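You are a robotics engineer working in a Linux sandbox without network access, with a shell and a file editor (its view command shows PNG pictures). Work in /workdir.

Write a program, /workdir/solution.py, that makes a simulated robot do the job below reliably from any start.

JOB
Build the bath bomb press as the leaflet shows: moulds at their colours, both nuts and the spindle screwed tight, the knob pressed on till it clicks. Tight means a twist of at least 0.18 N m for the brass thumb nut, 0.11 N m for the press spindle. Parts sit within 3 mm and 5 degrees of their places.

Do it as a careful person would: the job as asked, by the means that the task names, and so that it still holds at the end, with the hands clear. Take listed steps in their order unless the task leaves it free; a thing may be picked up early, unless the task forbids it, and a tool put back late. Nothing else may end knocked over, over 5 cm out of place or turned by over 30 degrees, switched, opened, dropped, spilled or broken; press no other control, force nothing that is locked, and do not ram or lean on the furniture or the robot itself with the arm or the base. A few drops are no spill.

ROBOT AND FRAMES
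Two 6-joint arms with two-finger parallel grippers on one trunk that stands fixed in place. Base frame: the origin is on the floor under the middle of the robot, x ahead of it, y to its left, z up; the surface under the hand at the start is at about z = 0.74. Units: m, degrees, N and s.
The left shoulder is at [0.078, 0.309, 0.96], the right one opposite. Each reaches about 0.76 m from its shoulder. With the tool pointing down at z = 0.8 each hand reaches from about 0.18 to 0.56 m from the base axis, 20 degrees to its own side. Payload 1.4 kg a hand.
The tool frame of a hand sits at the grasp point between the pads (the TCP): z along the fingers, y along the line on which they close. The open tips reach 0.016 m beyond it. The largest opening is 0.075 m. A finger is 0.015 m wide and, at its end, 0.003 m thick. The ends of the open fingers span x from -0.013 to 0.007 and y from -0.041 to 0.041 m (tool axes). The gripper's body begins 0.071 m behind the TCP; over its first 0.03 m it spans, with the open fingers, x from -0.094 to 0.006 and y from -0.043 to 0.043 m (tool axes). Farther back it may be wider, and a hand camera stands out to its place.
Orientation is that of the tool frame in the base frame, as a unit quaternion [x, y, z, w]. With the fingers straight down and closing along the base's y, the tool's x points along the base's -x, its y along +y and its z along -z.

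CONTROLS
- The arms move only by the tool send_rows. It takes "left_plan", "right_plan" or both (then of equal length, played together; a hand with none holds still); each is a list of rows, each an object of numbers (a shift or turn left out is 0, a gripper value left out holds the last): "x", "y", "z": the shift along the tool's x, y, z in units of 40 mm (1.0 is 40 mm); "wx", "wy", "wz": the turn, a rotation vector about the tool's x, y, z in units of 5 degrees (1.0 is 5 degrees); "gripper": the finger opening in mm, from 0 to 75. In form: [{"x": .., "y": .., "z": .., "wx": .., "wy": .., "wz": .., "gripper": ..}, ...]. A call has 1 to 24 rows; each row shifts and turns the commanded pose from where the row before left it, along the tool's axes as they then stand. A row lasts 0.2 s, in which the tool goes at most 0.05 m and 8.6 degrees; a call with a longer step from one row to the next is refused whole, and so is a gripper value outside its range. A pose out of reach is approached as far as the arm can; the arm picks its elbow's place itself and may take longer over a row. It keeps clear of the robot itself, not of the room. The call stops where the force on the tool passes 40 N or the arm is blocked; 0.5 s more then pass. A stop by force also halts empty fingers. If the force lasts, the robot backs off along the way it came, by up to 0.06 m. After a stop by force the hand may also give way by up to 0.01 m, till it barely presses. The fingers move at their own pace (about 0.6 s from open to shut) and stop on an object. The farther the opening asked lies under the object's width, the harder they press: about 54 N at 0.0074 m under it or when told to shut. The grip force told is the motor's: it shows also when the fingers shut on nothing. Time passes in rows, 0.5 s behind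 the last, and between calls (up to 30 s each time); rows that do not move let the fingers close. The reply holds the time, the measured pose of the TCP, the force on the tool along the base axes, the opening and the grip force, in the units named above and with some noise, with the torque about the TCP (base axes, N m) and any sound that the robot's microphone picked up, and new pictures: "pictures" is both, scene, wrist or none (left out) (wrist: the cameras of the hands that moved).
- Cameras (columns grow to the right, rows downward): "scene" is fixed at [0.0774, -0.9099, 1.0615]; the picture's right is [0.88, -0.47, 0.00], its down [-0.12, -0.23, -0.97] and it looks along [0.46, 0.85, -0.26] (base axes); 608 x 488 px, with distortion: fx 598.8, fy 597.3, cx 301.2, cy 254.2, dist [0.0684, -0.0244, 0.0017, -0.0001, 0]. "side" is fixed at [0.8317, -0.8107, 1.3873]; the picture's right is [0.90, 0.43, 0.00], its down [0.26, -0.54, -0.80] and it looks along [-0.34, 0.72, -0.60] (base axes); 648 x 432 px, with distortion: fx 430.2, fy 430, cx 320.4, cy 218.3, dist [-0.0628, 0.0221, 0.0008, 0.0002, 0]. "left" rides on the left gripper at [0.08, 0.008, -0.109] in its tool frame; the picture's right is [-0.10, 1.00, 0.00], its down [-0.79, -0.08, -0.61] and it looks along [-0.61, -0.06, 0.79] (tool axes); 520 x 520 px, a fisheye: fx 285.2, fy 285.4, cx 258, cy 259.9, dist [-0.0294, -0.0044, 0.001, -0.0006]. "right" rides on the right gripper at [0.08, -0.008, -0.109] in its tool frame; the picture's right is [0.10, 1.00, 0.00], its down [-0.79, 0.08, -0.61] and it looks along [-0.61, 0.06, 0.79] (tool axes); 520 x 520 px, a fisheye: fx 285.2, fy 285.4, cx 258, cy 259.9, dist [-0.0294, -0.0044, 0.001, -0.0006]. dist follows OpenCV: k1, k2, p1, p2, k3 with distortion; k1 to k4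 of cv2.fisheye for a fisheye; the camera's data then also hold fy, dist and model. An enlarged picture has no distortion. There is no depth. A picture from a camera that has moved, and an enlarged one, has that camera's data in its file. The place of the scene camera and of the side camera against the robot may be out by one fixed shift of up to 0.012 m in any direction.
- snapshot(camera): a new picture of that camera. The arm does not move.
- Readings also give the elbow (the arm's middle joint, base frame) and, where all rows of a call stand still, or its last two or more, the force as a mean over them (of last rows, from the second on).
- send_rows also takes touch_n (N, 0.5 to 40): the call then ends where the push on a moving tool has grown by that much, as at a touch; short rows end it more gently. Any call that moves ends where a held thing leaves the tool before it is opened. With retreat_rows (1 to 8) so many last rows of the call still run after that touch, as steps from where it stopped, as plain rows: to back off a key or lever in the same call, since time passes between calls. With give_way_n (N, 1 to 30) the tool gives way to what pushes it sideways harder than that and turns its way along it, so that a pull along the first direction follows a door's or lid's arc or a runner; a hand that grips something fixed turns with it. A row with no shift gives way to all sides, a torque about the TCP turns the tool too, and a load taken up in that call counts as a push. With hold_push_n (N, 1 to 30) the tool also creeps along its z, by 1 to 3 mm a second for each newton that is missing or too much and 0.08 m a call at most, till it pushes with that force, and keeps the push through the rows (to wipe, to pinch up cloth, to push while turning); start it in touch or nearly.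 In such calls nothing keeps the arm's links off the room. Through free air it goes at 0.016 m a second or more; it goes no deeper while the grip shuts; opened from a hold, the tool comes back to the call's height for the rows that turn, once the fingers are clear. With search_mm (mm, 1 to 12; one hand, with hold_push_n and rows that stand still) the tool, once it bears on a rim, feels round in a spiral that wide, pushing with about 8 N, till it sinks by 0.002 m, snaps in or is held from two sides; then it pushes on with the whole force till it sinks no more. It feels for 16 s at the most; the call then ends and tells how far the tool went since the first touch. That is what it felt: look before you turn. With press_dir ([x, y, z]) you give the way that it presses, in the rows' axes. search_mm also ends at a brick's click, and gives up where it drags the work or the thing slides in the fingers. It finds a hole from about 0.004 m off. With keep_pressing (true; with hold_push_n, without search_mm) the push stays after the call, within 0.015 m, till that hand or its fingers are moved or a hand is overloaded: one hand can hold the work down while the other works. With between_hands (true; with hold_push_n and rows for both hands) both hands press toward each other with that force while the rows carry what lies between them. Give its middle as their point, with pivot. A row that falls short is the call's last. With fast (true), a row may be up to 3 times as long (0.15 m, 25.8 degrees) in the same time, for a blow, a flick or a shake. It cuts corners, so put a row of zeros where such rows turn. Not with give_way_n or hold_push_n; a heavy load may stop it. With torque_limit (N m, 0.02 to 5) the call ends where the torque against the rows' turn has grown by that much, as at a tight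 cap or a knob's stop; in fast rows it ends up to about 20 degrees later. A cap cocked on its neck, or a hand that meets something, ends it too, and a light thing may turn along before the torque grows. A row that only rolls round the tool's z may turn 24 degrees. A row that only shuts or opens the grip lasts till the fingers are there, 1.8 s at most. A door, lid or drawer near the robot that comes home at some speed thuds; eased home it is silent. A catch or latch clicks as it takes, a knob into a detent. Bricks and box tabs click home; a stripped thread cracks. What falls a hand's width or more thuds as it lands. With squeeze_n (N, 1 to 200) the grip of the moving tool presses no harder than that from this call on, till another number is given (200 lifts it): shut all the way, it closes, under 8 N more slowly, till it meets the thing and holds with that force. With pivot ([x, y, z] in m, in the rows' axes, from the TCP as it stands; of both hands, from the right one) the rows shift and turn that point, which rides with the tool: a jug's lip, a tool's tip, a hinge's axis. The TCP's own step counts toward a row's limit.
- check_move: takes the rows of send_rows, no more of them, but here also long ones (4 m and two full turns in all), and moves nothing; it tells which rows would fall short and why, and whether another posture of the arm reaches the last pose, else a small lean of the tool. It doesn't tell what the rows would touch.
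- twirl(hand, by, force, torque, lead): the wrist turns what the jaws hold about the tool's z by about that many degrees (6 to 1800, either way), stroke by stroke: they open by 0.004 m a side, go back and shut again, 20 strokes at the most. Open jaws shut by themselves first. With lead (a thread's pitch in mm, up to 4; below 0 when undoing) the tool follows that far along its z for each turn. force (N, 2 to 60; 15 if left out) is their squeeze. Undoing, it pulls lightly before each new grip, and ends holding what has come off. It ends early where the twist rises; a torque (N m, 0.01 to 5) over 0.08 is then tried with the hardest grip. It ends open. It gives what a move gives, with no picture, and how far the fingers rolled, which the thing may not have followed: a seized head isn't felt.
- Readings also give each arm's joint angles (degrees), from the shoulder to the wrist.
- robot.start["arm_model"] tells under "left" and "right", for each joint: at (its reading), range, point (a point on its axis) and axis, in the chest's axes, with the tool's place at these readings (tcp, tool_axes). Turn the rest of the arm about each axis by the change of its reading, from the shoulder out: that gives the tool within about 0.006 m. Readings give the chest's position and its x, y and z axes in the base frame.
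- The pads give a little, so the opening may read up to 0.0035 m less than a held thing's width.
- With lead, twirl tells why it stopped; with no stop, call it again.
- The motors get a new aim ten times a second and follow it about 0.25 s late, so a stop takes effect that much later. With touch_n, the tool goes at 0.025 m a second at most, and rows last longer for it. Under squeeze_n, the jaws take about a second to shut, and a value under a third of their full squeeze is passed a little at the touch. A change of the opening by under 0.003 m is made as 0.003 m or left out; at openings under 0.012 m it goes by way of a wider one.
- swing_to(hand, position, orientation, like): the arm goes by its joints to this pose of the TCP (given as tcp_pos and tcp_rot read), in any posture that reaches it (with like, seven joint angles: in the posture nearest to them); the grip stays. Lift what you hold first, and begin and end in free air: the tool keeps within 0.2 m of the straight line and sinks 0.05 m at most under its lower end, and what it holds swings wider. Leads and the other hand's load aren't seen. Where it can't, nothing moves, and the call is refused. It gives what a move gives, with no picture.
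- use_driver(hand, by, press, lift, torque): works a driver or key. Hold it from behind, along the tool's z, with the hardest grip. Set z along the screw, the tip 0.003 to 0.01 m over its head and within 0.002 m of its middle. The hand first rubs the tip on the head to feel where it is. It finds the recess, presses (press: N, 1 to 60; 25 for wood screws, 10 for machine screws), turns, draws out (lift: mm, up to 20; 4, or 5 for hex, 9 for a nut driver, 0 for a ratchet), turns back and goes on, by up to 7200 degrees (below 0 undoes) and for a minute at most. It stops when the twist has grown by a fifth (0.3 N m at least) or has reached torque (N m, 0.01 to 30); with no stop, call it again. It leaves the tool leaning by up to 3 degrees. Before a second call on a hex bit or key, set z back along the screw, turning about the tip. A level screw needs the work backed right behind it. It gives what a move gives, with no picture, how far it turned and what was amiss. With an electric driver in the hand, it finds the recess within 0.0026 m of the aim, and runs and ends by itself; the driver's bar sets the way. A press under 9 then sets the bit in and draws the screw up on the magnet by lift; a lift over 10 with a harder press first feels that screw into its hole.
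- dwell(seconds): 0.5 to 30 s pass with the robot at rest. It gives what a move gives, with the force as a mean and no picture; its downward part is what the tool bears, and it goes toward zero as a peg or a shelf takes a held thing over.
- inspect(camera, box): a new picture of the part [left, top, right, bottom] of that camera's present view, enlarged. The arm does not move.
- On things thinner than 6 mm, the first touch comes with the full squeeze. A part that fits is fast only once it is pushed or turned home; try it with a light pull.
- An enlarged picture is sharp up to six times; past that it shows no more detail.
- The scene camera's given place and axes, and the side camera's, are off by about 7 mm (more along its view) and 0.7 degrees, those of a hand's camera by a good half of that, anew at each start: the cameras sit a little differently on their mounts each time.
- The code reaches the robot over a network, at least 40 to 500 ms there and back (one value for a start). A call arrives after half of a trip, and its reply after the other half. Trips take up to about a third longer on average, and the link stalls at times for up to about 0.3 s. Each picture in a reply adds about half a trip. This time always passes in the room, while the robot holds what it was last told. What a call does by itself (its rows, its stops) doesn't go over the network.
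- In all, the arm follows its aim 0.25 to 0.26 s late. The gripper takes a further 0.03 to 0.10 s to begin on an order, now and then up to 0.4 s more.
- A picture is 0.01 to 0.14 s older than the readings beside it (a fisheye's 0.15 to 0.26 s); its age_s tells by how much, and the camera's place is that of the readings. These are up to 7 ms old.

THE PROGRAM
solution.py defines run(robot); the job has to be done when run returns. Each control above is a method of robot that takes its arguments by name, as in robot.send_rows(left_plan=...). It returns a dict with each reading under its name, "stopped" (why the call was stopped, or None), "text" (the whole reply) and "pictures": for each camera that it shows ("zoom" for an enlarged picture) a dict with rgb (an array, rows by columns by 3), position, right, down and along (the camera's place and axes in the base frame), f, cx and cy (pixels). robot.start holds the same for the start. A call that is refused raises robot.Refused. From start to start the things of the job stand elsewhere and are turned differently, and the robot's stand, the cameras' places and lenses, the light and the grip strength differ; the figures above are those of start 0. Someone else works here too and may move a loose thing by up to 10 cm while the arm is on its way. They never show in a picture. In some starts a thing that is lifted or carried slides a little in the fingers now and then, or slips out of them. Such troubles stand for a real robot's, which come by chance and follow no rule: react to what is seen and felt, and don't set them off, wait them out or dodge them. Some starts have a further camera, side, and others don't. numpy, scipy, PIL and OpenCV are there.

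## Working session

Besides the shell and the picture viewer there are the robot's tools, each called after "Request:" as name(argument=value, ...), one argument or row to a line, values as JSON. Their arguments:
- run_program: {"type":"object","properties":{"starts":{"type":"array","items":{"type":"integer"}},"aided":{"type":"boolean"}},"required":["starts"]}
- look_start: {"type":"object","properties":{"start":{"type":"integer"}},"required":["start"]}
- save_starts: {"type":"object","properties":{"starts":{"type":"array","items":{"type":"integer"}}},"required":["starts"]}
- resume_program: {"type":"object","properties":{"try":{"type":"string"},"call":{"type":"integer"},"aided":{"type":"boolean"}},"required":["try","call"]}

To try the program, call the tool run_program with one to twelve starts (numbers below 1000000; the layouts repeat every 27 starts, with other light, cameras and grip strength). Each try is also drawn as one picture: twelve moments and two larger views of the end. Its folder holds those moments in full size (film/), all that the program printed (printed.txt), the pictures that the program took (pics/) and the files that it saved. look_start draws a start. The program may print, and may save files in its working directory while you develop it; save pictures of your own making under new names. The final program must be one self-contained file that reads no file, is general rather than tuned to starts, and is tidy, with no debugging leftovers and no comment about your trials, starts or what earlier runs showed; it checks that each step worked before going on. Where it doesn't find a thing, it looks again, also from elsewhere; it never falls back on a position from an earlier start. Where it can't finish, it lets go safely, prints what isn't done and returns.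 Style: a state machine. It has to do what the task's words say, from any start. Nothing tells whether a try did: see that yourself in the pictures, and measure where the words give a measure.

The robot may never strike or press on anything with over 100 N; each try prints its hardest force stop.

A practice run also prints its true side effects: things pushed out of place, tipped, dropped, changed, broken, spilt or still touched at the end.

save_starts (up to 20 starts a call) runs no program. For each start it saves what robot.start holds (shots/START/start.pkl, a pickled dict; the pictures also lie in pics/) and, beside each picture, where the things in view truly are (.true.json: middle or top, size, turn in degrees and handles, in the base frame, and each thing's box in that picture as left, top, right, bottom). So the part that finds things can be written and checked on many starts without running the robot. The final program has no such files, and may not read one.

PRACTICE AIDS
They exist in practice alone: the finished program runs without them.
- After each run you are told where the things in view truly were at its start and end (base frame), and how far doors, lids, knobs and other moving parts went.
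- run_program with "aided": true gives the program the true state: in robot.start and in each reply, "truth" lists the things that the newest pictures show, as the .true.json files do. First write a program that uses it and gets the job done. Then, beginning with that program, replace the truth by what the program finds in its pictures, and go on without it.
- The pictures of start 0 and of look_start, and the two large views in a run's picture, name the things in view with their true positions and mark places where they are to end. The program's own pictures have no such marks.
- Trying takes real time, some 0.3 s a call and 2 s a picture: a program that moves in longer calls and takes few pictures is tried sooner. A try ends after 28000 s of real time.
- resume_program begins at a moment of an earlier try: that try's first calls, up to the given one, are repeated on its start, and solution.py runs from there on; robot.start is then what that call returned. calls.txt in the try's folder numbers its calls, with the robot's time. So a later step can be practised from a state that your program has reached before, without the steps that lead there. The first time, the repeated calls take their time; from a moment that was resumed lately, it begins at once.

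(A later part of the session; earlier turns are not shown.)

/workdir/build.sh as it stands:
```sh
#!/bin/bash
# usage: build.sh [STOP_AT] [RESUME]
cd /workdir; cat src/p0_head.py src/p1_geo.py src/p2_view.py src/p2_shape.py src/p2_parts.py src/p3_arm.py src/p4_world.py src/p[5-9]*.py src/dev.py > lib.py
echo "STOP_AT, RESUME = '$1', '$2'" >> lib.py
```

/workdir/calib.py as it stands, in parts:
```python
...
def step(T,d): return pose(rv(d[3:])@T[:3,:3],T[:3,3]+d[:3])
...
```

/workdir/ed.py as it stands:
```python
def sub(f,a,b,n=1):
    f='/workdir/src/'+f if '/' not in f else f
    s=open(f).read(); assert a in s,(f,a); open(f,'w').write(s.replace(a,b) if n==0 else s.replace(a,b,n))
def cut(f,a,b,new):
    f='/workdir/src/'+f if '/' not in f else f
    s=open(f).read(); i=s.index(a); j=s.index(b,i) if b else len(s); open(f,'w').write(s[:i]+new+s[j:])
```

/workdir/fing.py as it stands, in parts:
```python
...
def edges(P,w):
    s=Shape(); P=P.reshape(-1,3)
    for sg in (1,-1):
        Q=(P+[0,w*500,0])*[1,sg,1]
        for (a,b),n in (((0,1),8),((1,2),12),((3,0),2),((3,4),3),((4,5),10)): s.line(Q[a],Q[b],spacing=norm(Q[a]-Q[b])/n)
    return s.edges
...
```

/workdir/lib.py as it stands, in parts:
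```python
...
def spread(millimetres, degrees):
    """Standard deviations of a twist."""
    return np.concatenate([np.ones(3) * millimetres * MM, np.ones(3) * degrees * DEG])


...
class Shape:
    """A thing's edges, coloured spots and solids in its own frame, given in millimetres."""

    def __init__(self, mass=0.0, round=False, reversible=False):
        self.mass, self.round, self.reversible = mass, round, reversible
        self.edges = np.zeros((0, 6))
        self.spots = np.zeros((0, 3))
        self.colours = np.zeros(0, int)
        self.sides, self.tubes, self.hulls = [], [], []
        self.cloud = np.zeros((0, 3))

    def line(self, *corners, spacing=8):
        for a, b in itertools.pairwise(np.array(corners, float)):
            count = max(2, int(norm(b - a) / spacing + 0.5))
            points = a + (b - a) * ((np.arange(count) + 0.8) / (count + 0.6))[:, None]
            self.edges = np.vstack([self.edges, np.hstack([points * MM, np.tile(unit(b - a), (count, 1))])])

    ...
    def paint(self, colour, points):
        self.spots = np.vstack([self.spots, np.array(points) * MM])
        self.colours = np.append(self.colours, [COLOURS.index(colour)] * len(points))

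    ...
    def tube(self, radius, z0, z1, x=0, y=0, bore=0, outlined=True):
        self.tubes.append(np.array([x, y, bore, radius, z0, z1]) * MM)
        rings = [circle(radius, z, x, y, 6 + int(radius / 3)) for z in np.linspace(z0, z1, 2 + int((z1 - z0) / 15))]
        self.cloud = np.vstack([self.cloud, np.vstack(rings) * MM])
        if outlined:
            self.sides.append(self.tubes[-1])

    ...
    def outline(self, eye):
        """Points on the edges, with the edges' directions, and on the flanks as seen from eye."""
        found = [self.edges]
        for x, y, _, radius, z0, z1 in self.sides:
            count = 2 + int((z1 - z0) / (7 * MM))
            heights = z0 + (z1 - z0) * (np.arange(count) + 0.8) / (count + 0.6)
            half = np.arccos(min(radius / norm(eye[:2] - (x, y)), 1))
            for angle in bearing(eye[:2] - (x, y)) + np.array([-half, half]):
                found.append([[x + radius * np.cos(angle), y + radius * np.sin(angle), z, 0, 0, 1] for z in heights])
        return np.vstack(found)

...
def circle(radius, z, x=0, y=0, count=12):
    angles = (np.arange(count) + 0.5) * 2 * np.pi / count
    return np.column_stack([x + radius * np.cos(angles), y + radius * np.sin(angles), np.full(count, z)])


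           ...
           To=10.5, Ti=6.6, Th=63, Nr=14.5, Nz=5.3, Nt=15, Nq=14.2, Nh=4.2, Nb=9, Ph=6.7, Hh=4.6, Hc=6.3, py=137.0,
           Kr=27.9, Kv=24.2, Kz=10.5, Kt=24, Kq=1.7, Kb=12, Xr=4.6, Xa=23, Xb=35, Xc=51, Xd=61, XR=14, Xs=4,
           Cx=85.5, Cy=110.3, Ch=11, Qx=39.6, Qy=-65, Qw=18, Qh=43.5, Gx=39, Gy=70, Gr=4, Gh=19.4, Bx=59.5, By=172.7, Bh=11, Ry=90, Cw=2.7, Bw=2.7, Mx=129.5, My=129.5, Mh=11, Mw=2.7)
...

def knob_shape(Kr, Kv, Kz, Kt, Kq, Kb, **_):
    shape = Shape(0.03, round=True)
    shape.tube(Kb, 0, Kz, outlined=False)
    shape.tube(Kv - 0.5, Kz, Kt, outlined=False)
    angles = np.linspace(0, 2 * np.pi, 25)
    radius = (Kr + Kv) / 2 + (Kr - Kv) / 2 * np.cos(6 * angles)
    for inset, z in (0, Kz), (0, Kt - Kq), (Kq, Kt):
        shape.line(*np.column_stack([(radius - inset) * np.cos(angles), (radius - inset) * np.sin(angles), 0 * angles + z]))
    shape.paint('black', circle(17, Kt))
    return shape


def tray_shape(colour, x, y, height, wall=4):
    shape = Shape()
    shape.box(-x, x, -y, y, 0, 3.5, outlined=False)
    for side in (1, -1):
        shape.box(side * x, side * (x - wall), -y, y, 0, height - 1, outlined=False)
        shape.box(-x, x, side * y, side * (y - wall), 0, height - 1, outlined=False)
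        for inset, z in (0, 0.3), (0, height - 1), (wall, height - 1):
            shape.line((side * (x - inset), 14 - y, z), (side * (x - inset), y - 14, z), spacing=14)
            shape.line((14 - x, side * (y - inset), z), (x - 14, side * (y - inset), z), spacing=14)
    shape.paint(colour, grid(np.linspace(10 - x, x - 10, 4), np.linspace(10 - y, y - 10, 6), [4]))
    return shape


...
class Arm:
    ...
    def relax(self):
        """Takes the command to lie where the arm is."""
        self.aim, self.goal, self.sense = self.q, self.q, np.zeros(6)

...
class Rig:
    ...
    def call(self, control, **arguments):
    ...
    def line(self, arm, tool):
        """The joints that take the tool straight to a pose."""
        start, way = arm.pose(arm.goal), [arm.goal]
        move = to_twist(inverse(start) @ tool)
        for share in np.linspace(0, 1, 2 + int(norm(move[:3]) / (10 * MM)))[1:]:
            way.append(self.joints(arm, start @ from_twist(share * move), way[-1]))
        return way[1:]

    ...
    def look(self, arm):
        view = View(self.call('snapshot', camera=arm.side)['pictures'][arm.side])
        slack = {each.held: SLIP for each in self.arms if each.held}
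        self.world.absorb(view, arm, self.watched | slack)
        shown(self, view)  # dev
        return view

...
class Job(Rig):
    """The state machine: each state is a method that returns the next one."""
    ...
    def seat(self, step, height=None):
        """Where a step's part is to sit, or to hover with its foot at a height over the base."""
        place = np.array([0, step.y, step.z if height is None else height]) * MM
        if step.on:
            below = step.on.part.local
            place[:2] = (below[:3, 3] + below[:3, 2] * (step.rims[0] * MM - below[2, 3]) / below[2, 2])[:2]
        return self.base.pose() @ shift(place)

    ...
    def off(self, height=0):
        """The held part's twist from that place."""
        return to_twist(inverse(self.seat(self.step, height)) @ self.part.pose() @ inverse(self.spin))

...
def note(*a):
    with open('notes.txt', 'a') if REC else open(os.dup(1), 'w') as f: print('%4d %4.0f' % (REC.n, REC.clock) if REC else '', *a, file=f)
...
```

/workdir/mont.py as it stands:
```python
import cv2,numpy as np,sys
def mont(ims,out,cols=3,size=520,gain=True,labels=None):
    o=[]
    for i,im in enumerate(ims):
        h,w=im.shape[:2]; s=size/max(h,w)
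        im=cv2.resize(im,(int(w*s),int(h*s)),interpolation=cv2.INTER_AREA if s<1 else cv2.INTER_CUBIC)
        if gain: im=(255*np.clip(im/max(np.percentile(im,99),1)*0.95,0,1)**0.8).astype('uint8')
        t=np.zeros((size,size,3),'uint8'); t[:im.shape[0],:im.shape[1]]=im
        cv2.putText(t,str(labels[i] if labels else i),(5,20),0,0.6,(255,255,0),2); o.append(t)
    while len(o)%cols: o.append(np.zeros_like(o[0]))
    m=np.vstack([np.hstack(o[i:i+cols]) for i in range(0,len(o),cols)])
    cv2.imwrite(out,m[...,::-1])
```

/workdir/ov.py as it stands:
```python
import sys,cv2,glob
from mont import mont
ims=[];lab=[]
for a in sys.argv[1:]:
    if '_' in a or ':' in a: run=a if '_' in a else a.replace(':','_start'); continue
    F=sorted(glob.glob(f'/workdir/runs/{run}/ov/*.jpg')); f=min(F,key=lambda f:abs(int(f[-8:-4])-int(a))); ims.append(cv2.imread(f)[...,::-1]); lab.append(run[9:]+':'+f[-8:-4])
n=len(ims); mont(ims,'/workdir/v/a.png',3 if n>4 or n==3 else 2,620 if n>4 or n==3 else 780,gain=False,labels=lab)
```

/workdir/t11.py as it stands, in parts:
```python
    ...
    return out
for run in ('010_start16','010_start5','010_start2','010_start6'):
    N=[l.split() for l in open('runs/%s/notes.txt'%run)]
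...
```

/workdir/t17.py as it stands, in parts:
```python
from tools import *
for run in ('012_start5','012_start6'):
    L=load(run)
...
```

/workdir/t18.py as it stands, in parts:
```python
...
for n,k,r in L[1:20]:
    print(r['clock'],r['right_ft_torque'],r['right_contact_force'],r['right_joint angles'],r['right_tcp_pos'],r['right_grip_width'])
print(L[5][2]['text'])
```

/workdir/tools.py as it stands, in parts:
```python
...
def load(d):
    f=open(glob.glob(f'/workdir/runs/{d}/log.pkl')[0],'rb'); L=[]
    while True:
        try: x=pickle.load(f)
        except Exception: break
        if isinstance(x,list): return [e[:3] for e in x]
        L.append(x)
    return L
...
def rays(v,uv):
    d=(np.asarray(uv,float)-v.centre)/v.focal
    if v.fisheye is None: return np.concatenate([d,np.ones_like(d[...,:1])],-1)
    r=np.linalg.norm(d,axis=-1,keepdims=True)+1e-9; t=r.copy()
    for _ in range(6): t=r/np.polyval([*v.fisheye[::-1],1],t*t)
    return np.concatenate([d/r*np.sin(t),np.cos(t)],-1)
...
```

```bash
cd /workdir; cat > e8.py <<'EOF'
from ed import *
sub('p2_shape.py','''    """A thing's edges, coloured spots and solids in its own frame, given in millimetres."""

    def __init__(self, mass=0.0, round=False, reversible=False):
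        self.mass, self.round, self.reversible = mass, round, reversible
''','''    """A thing's edges, coloured spots and solids in its own frame, given in millimetres.

    Of a smooth thing only the contour shows; its upper edges run anticlockwise, its lower ones clockwise.
    """

    def __init__(self, mass=0.0, round=False, reversible=False, smooth=False):
        self.mass, self.round, self.reversible, self.smooth = mass, round, reversible, smooth
''')
sub('p2_shape.py','''        found = [self.edges]
''','''        rays = eye - self.edges[:, :3]
        found = [self.edges[np.cross(self.edges[:, 3:], rays)[:, 2] * rays[:, 2] > 0] if self.smooth else self.edges]
''')
cut('p2_parts.py','def knob_shape','def tray_shape','''def knob_shape(Kr, Kv, Kz, Kt, Kq, Kb, **_):
    shape = Shape(0.03, round=True, smooth=True)
    shape.tube(Kb, 0, Kz)
    shape.tube(Kv - 0.5, Kz, Kt, outlined=False)
    angles = np.linspace(0, 2 * np.pi, 37)
    lobes = (Kr + Kv) / 2 + (Kr - Kv) / 2 * np.cos(6 * angles)
    for radius, z, way in (lobes, Kt - Kq, 1), (lobes, Kz + Kq, -1), (Kb, 0, -1):
        shape.line(*np.column_stack([radius * np.cos(angles), way * radius * np.sin(angles), 0 * angles + z])[::1 if z else 3])
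    shape.paint('black', np.vstack([circle(17, Kt), circle(19, Kz), circle(Kv, 17)]))
    return shape


''')
sub('p2_parts.py','Kr=27.9, Kv=24.2, Kz=10.5, Kt=24, Kq=1.7','Kr=27.6, Kv=23.9, Kz=10.5, Kt=24, Kq=1.0')
EOF
python e8.py; ./build.sh "" /workdir/runs/018_start0/st/0476.pkl; cp lib.py solution.py;  cat > hooks.txt <<'EOF'
SKIP=('mould','sleeve')
def zoom(J):
    p=SCENE; R=np.array([p[k] for k in('right','down','along')]); d=R@(J.seat(J.step)[:3,3]+0.01*Z-p['position']); u=d[:2]/d[2]*p['f']+(p['cx'],p['cy'])
    J.call('inspect',camera='scene',box=[int(u[0]-40),int(u[1]-40),int(u[0]+40),int(u[1]+40)])
SCENE={k:v for k,v in zip(('position','right','down','along','f','cx','cy'),(np.array([0.0774,-0.9099,1.0615]),[0.88,-0.47,0],[-0.12,-0.23,-0.97],[0.46,0.85,-0.26],598,301,254))}
_b=Job.bring
def bring(self):
    r=_b(self); zoom(self); return r
Job.bring=bring
def press(self):
    arm=self.arm; zoom(self)
    for push in (6,12,20,28):
        reply = self.call('send_rows', **{arm.side + '_plan': [{}] * 10}, hold_push_n=push)
        note('  pressed', push, reply['text'].split('chest axes')[1][50:], reply['stopped'], reply[arm.side + '_contact_force'], [k for k in reply if 'sound' in k or 'heard' in k])
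        self.look(arm); zoom(self)
        note('  after', self.off(self.step.z) / spread(1, 1))
        if 'click' in reply['text']: break
    arm.relax()
    return self.release
Job.press=press
_r=Job.release
def release(self):
    r=_r(self); zoom(self); return r
Job.release=release
EOF
cat hooks.txt >> solution.py; python -c "import solution"
```

```text
(no output)
```

Request:
resume_program(
  try="018_start0",
  call=476,
)

```text
start 0: the program ran to its end; ended at 919 s after 38 calls; force stops 0; side effects: none; picture: runs/019_start0/film.png
truly, at the start (base frame, m): press base middle [0.469, -0.068, 0.81], turned -90.0 degrees; pink lower mould middle [0.444, 0.207, 0.759], turned -95.0 degrees; mould sleeve middle [0.701, 0.364, 0.766], turned 21.0 degrees; pink upper mould middle [0.535, 0.283, 0.762], turned -95.0 degrees; yellow lower mould middle [0.459, 0.374, 0.759], turned -95.0 degrees; mould sleeve middle [0.619, 0.275, 0.77], turned -95.0 degrees; yellow upper mould middle [0.527, 0.199, 0.762], turned -95.0 degrees; teal lower mould middle [0.451, 0.29, 0.759], turned -95.0 degrees; mould sleeve middle [0.611, 0.192, 0.77], turned -95.0 degrees; teal upper mould middle [0.542, 0.367, 0.762], turned -95.0 degrees; wide press plate middle [0.59, -0.07, 0.761], turned -90.0 degrees; red head bar middle [0.657, -0.07, 0.763], turned -90.0 degrees; stop tube middle [0.56, -0.3, 0.775], turned -90.0 degrees; stop tube middle [0.454, -0.524, 0.771], turned 98.0 degrees; brass thumb nut middle [0.48, -0.295, 0.751], turned -90.0 degrees; brass thumb nut middle [0.509, -0.35, 0.751], turned -150.0 degrees
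truly, at the end (base frame, m): press base middle [0.297, 0.008, 0.81], turned -88.0 degrees; pink lower mould middle [0.444, 0.207, 0.759], turned -95.0 degrees; mould sleeve middle [0.701, 0.364, 0.766], turned 21.0 degrees; pink upper mould middle [0.535, 0.283, 0.762], turned -95.0 degrees; yellow lower mould middle [0.459, 0.374, 0.759], turned -95.0 degrees; mould sleeve middle [0.619, 0.275, 0.77], turned -95.0 degrees; yellow upper mould middle [0.527, 0.199, 0.762], turned -95.0 degrees; teal lower mould middle [0.451, 0.29, 0.759], turned -95.0 degrees; mould sleeve middle [0.611, 0.192, 0.77], turned -95.0 degrees; teal upper mould middle [0.542, 0.367, 0.762], turned -95.0 degrees; wide press plate middle [0.303, 0.008, 0.828], turned -87.0 degrees; red head bar middle [0.303, 0.009, 0.862], turned -88.0 degrees; stop tube middle [0.309, -0.128, 0.791], turned -59.0 degrees; stop tube middle [0.297, 0.145, 0.791], turned -156.0 degrees; brass thumb nut middle [0.309, -0.128, 0.877], turned 19.0 degrees; brass thumb nut middle [0.297, 0.145, 0.877], turned 49.0 degrees
```

```bash
cd /workdir; grep -v "route" runs/019_start0/notes.txt | cut -c1-250; cat > t19.py <<'EOF'
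from tools import *
L=load('019_start0'); ims=[]
for i,(n,k,r) in enumerate(L):
    if n=='inspect': ims.append(r['pictures']['zoom']['rgb'])
mont(ims,'v/a.png',3,480)
EOF
python t19.py
```

```text
 476    0 == choose spindle right
 476    0     right 0.0 2.19 2.34
 476    0 == grasp knob right
 478  872   shifted knob [-0.82 -0.05 -0.18 -0.    0.   -0.15] 0.83 0.93
 478  872     look r knob:0.93
 478  872   at grasp [ -5.35   2.03 -60.2   -0.22  -0.3   -0.09]
 480  875     look r knob:0.96
 480  875   at grasp [  0.42   0.71 -23.58  -0.13  -0.01  -0.06]
 482  878     look r knob:0.94
 482  878   at grasp [ 0.06 -0.27 -1.94 -0.04 -0.35  0.29]
 484  879   shifted knob [ 0.21  0.9  -0.14 -0.05  0.01  0.3 ] 0.77 0.92
 484  879     look r knob:0.92
 484  879   at grasp [ 0.25 -0.52  0.42  0.18  0.13  0.27]
 485  882   took knob 53.8
 487  883     look r knob:0.85
 487  883   in hand [-1.26  0.02 -2.6   0.02 -1.04 -0.07]
 487  883 == bring knob right
 489  889     look r base:0.95 knob:0.80
 490  889 == enter knob right
 490  889     align [ 1.43 -3.68 13.08 -0.7  -0.23  0.02]
 491  892     align [-0.86 -1.74 -1.23 -0.31  0.19  0.02]
 492  893     align [ 0.48 -0.46  2.55 -0.12  0.08  0.02]
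 493  894     align [ 0.17  0.19 -1.67 -0.12  0.08  0.17]
 494  895     align [-0.05  0.23  0.52 -0.12  0.07  0.17]
 495  895     look r base:0.94 knob:0.88
 495  895     align [ 0.19 -0.05  0.61 -0.14  0.08  0.09]
 496  898   felt [-0.17  1.11 -4.24  0.02  0.12 -0.22]
 497  898     look r base:0.95 knob:0.82
 497  898   entered [-0.72  1.83 -4.    0.16  0.2  -0.11]
 497  898 == press knob right
 499  901   pressed 6 1, -0.0001, 1.0]] None [2.2, -1.4, 6.0] []
 500  901     look r base:0.90 knob:0.86
 501  901   after [ 0.28  1.75 -1.33  0.08  0.   -0.19]
 502  906   pressed 12 1, -0.0001, 1.0]] None [1.5, -1.3, 9.5] []
 503  906     look r base:0.94 knob:0.83
 504  906   after [ 0.33  2.04 -1.93  0.92 -0.38 -0.21]
 505  909   pressed 20 2, -0.0001, 1.0]]
heard: snap None [0.4, -3.1, 16.4] ['heard']
 506  909     look r base:0.92 knob:0.84
 507  909   after [ 0.27  1.63 -3.22  1.57 -0.67 -0.42]
 508  913   pressed 28 2, -0.0001, 1.0]] None [2.3, -5.9, 26.0] []
 509  913     look r base:0.93 nut:0.46 knob:0.81
 510  913   after [ 0.14  2.34 -3.65  2.59 -0.3  -0.9 ]
 510  913 == release knob right
 513  918     look r base:0.90 knob:0.82
 513  918   left [ 0.13  1.14 -0.7   1.36 -0.35 -0.92]
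 514  918 == choose knob right
```

View /workdir/v/a.png

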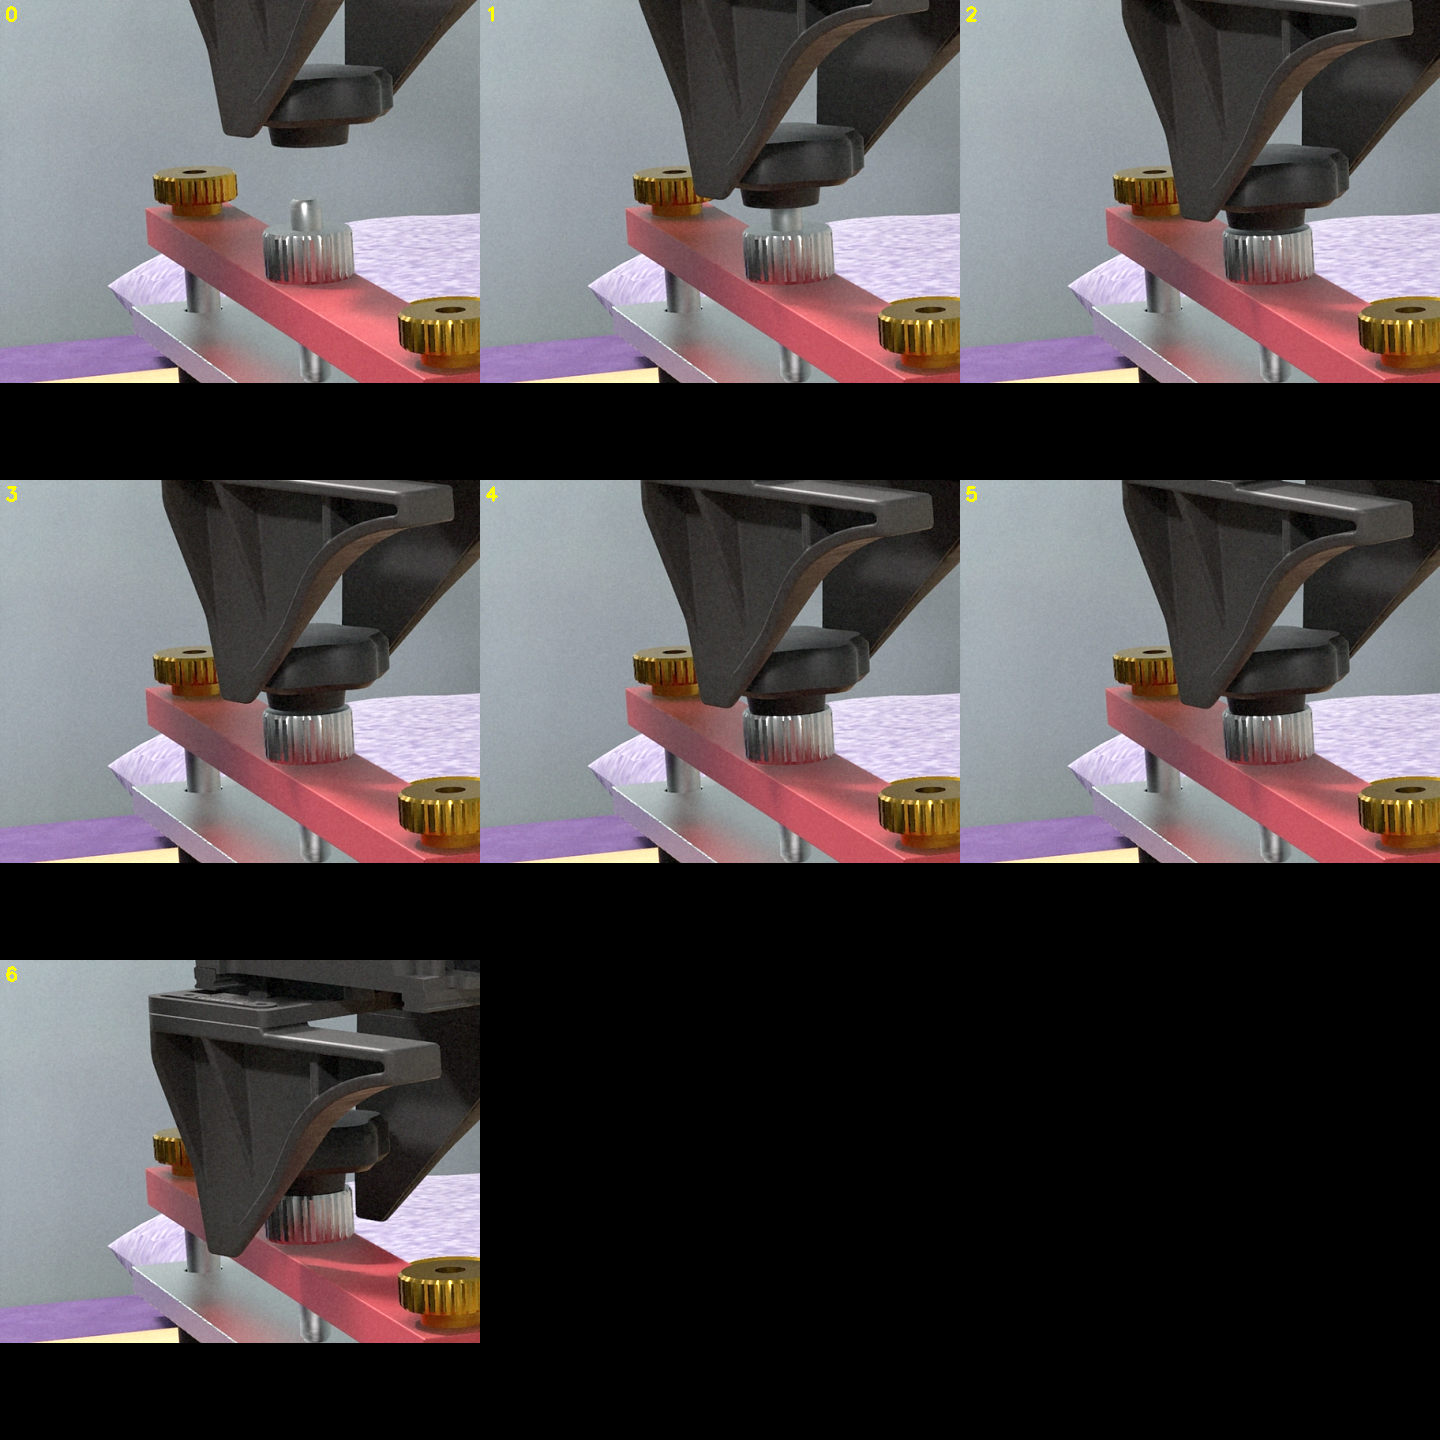

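```bash
cd /workdir; cat > t20.py <<'EOF'
from tools import *
for run in ('019_start0','018_start0','012_start5','012_start6','010_start16','012_start0'):
  L=load(run)
  for i,(n,k,r) in enumerate(L):
    if 'heard' in r: print(run,i,n,repr(r['heard']))
L=load('019_start0')
for n,k,r in L[19:36]:
    if n=='send_rows': print(k.get('hold_push_n'),r['right_tcp_pos'],r['right_contact_force'],r['right_grip_width'])
EOF
python t20.py; python ov.py 019:0 484 487 497 506 509 513; cp v/a.png v/b.png
```

```text
019_start0 29 send_rows 'snap'
None [0.3004, 0.015, 0.9188] [0.2, 0.1, 0.9] 0.0538
6 [0.3008, 0.0156, 0.9115] [2.2, -1.4, 6.0] 0.0538
12 [0.3005, 0.0157, 0.9106] [1.5, -1.3, 9.5] 0.0538
20 [0.3001, 0.0151, 0.9088] [0.4, -3.1, 16.4] 0.0538
28 [0.3001, 0.0154, 0.9078] [2.3, -5.9, 26.0] 0.0538
None [0.3008, 0.0153, 0.91] [0.7, 0.4, 0.2] 0.0656
```

```bash
cd /workdir; cat > t20.py <<'EOF'
from tools import *
L=load('019_start0')
for n,k,r in L[28:]:
    if n=='send_rows': print({a:(np.array([[row.get(x,0) for x in ('x','y','z')] for row in b]).sum(0)*40 if 'plan' in a else b) for a,b in k.items()},r['right_tcp_pos'],r['right_contact_force'],r['right_grip_width'],r['clock'])
print(L[29][2]['text'][-300:])
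EOF
python t20.py
```

```text
{'right_plan': array([0, 0, 0]), 'hold_push_n': 20} [0.3001, 0.0151, 0.9088] [0.4, -3.1, 16.4] 0.0538 909.2
{'right_plan': array([0, 0, 0]), 'hold_push_n': 28} [0.3001, 0.0154, 0.9078] [2.3, -5.9, 26.0] 0.0538 913.0
{'right_plan': array([0, 0, 0]), 'squeeze_n': 200} [0.3008, 0.0153, 0.91] [0.7, 0.4, 0.2] 0.0656 915.9
{'right_plan': array([  0.36,   1.52, -36.84])} [0.3005, 0.0172, 0.8881] [0.4, 0.4, 0.3] 0.0656 917.6
.2
right_joint angles: [44.9, 23.6, 0.0, 93.1, 60.6, 86.1, 103.2]
right_elbow: [0.1489, -0.2112, 1.202]
right joints allow a turn about the tool's z of: [10.0, -230.0]
chest position: [-0.0001, -0.0001, 0.9598]
chest axes: [[1.0, 0.0, 0.0002], [0.0, 1.0, 0.0001], [-0.0002, -0.0001, 1.0]]
heard: snap
```

View /workdir/v/b.png

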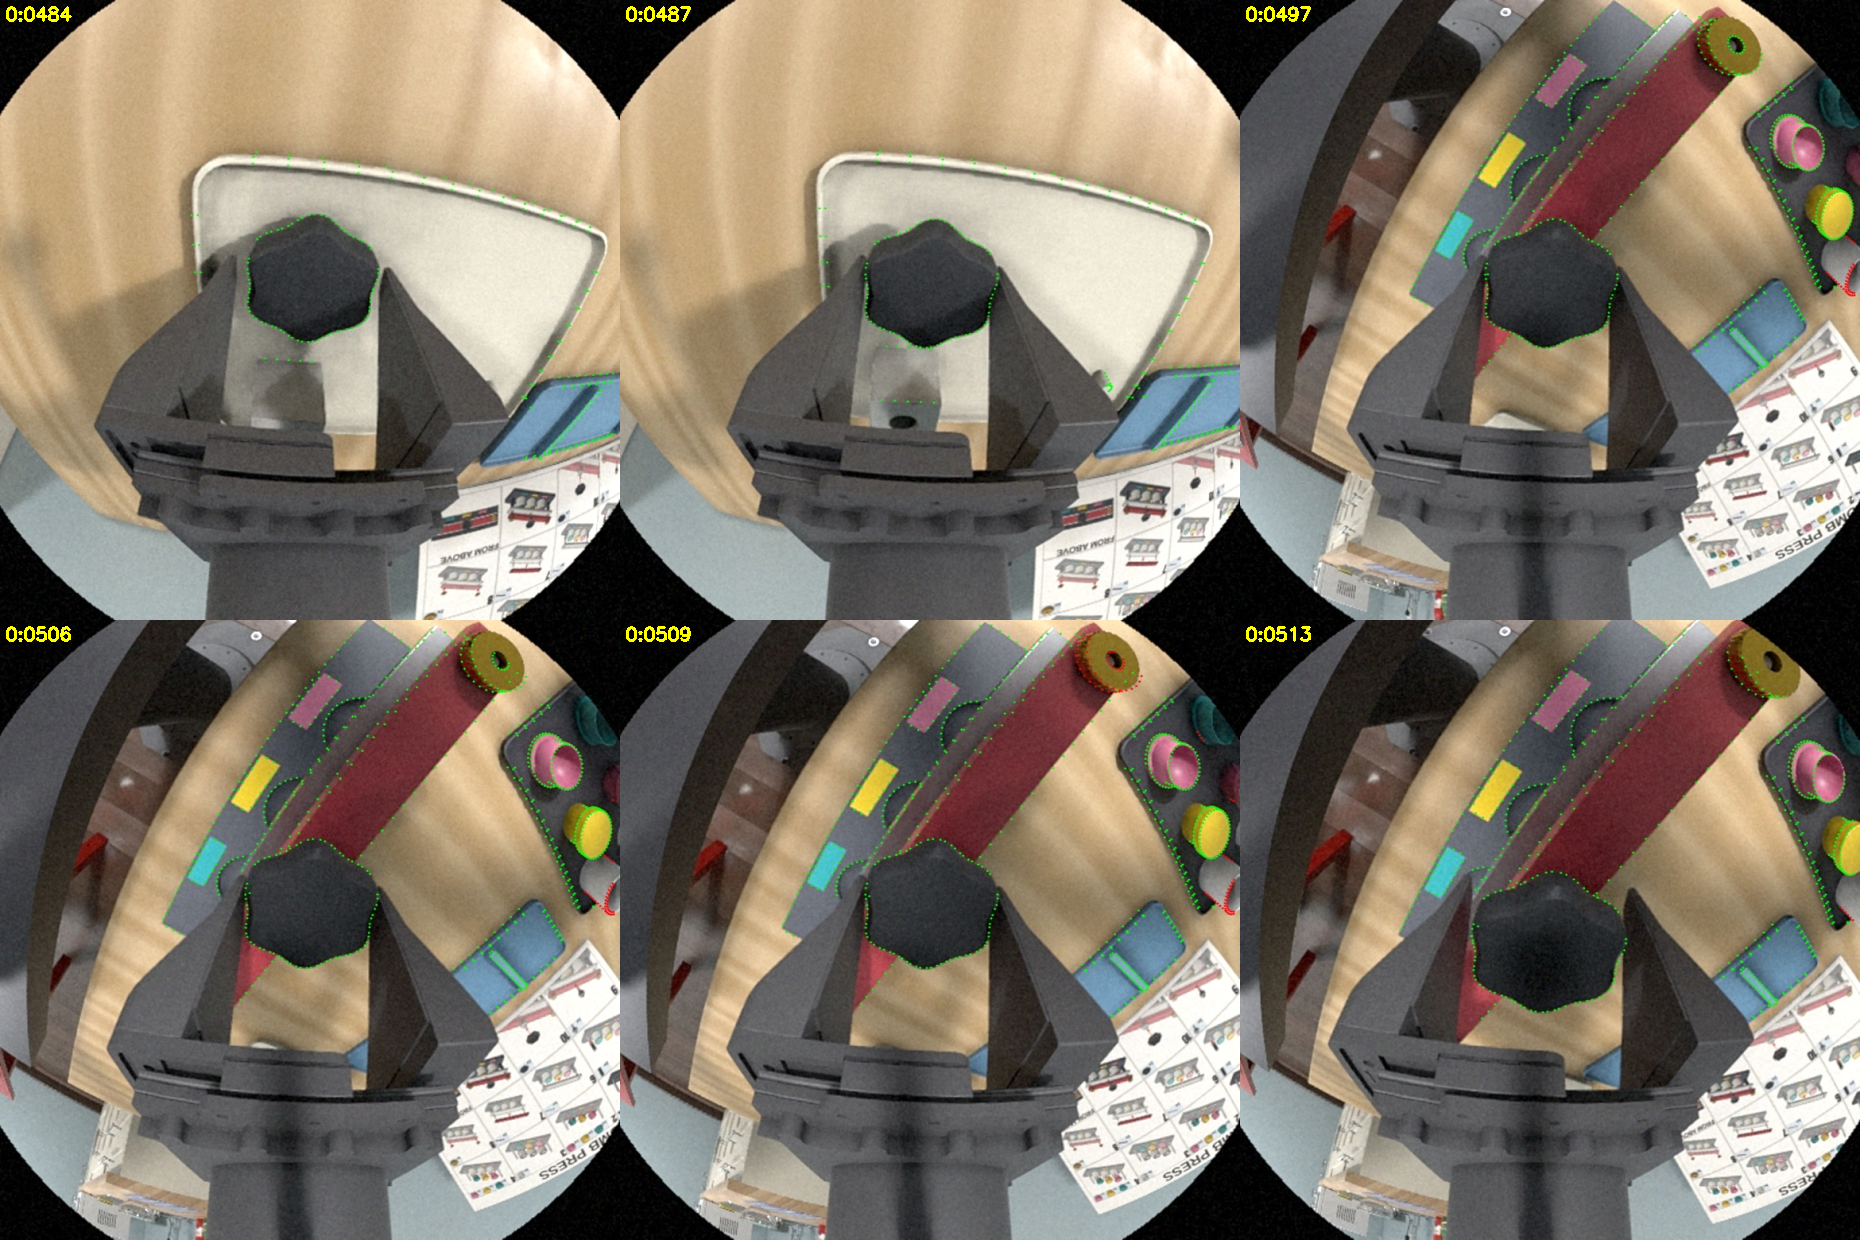

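```bash
cd /workdir; cat t5.py; grep -h "  left \[" runs/01[02]*/notes.txt | cut -c12-80 | head -40; grep -h "found" runs/01[02]*/notes.txt | awk '{m=0; for(i=1;i<=NF;i++) if ($i ~ /^0\.[0-9]+$/) {m=$i; break}; if (m<0.72) print}' | cut -c1-100
```

```text
from lib import *
from tools import *
import sys,time
for d in sorted(glob.glob('runs/009*')):
    if sys.argv[1:] and d[-2:] not in sys.argv: continue
    L=load(d[5:])
    class R: start=L[0][2]
    J=Job(R); W=J.world; t0=time.time(); V=[]
    base=J.base=W.add('base',shift((0.47,-0.08,0.759))@pose(turn(Z*np.pi*(d[-2:]=='51'))),np.diag(spread((15,45,0.1),(0.05,0.05,4))**2))
    for i,c,r in shots(L):
        if i==0: continue
        for a in W.arms: a.read(r)
        v=View(r['pictures'][c]); a=W.arms[c=='right']; W.absorb(v,a,{}); V.append(v)
    import lib; lib.note=lambda *a: None
    J.find(V); m=J.missing(); t1=time.time()
    W.find(m,V,True)
    T=truth_poses(int(d[-2:])); G=T[0][1]@inverse(base.local); out=[]
    for b in W.things:
        p=(G@b.local)[:3,3]; c=[t[:3,3] for k,t in T if k==b.name]
        e=min([p-x for x in c],key=norm) if c else p
        tl=np.degrees(np.arccos(b.local[2,2]))
        if norm(e)>0.005 or tl>2: out.append('%s %s %.0f'%(b.name[:7],(e*1000).round().astype(int),tl))
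    print(d[-2:],'%.0fs %.0fs'%(t1-t0,time.time()-t1),m,J.missing(),'; '.join(out))
    pickle.dump(('choose',dump(J)),open('/tmp/J%s.pkl'%d[-2:],'wb'))
 left [ 0.3  -0.8  -1.34  0.44  1.03  0.2 ]
 left [ 1.83 -1.26 -3.44  0.13 -1.    0.02]
 left [ 0.08 -0.44 -1.96  1.19  0.47  0.2 ]
 left [ 0.2   0.54 -0.17 -1.   -0.43  0.05]
 left [ 0.36  0.32  0.   -0.69 -0.12  0.48]
 left [-0.41  0.01 -0.59  0.01 -0.27  0.14]
 left [-0.34 -0.75  0.59 -0.18 -0.23 -0.  ]
 left [ 0.78 -0.83 -0.46 -0.14 -0.04  0.17]
 left [ 0.56 -1.54 -1.43 -0.52  1.17  0.22]
 left [-0.11 -0.34 -1.49  0.89  0.28  0.16]
 left [ 0.39 -0.61 -1.99  0.66  0.59  0.03]
 left [ 0.35 -0.36  0.05 -0.58 -0.26  0.16]
 left [ 0.37 -0.03  0.01 -0.39 -0.49  0.41]
 left [-2.52 -1.35  1.9  -0.68  0.52  0.13]
 left [-0.5  -0.81 -1.2   0.8  -0.35  0.08]
 left [ 1.08 -0.66 -2.46  0.83 -1.14 -0.05]
 left [-1.07 -0.1  -1.18 -1.41  1.71  0.22]
 left [ 1.68  0.71  0.25  0.11 -0.39 -0.11]
 left [-0.11 -0.07  0.66  0.3  -0.29  0.2 ]
 left [ 0.62 -0.26  0.44  0.08 -1.75 -0.14]
 left [-0.03  0.48 -1.2  -0.15  0.85 -0.08]
 left [ 0.46 -0.1   0.44 -0.13 -0.39 -0.31]
 left [ 0.64  0.25  0.61  0.28 -0.16  0.07]
 left [ 0.14 -0.1   0.06  0.39 -1.18 -0.13]
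  18   26   found blue tray 0.6 [596.67 -64.64 739.11] [0.   0.01 1.  ]
  18   26   found knob 0.6 [ 456.52 -442.77  742.1 ] [0.01 0.01 1.  ]
  18   26   found spindle 0.71 [ 477.52 -529.34  739.34] [-0.  0.  1.]
  18   26   found knob 0.54 [ 449.09 -508.62  739.18] [-0.1   0.08  0.99]
  18   23   found knob 0.61 [ 473.09 -531.62  742.62] [0.01 0.01 1.  ]
  18   26   found knob 0.63 [ 468.94 -384.22  742.33] [0.01 0.01 1.  ]
  18   26   found bar 0.62 [659.    32.64 743.44] [-0.04  0.05  1.  ]
  18   26   found blue tray 0.62 [597.2  -27.32 737.47] [0.11 0.01 0.99]
  18   25   found blue tray 0.68 [610.47 -80.34 740.38] [-0.  0.  1.]
  18   25   found knob 0.62 [ 469.14 -437.18  741.67] [0.   0.01 1.  ]
  18   25   found black tray 0.57 [531.19 270.6  742.71] [-0.01 -0.01  1.  ]
  18   22   found blue tray 0.7 [ 610.95 -174.87  741.2 ] [-0.01  0.01  1.  ]
  18   22   found knob 0.61 [ 472.83 -532.89  744.72] [ 0.01 -0.    1.  ]
  18   22   found black tray 0.58 [539.88 147.85 740.31] [-0.01 -0.    1.  ]
  18   25   found bar 0.66 [659.31  -9.14 747.89] [-0.02  0.04  1.  ]
  18   25   found knob 0.63 [ 473.9  -387.69  741.21] [0.01 0.01 1.  ]
  18   25   found black tray 0.58 [540.52 292.36 742.46] [-0.01  0.    1.  ]
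  18   25   found blue tray 0.57 [607.37 -30.69 739.74] [0.1  0.01 1.  ]
```

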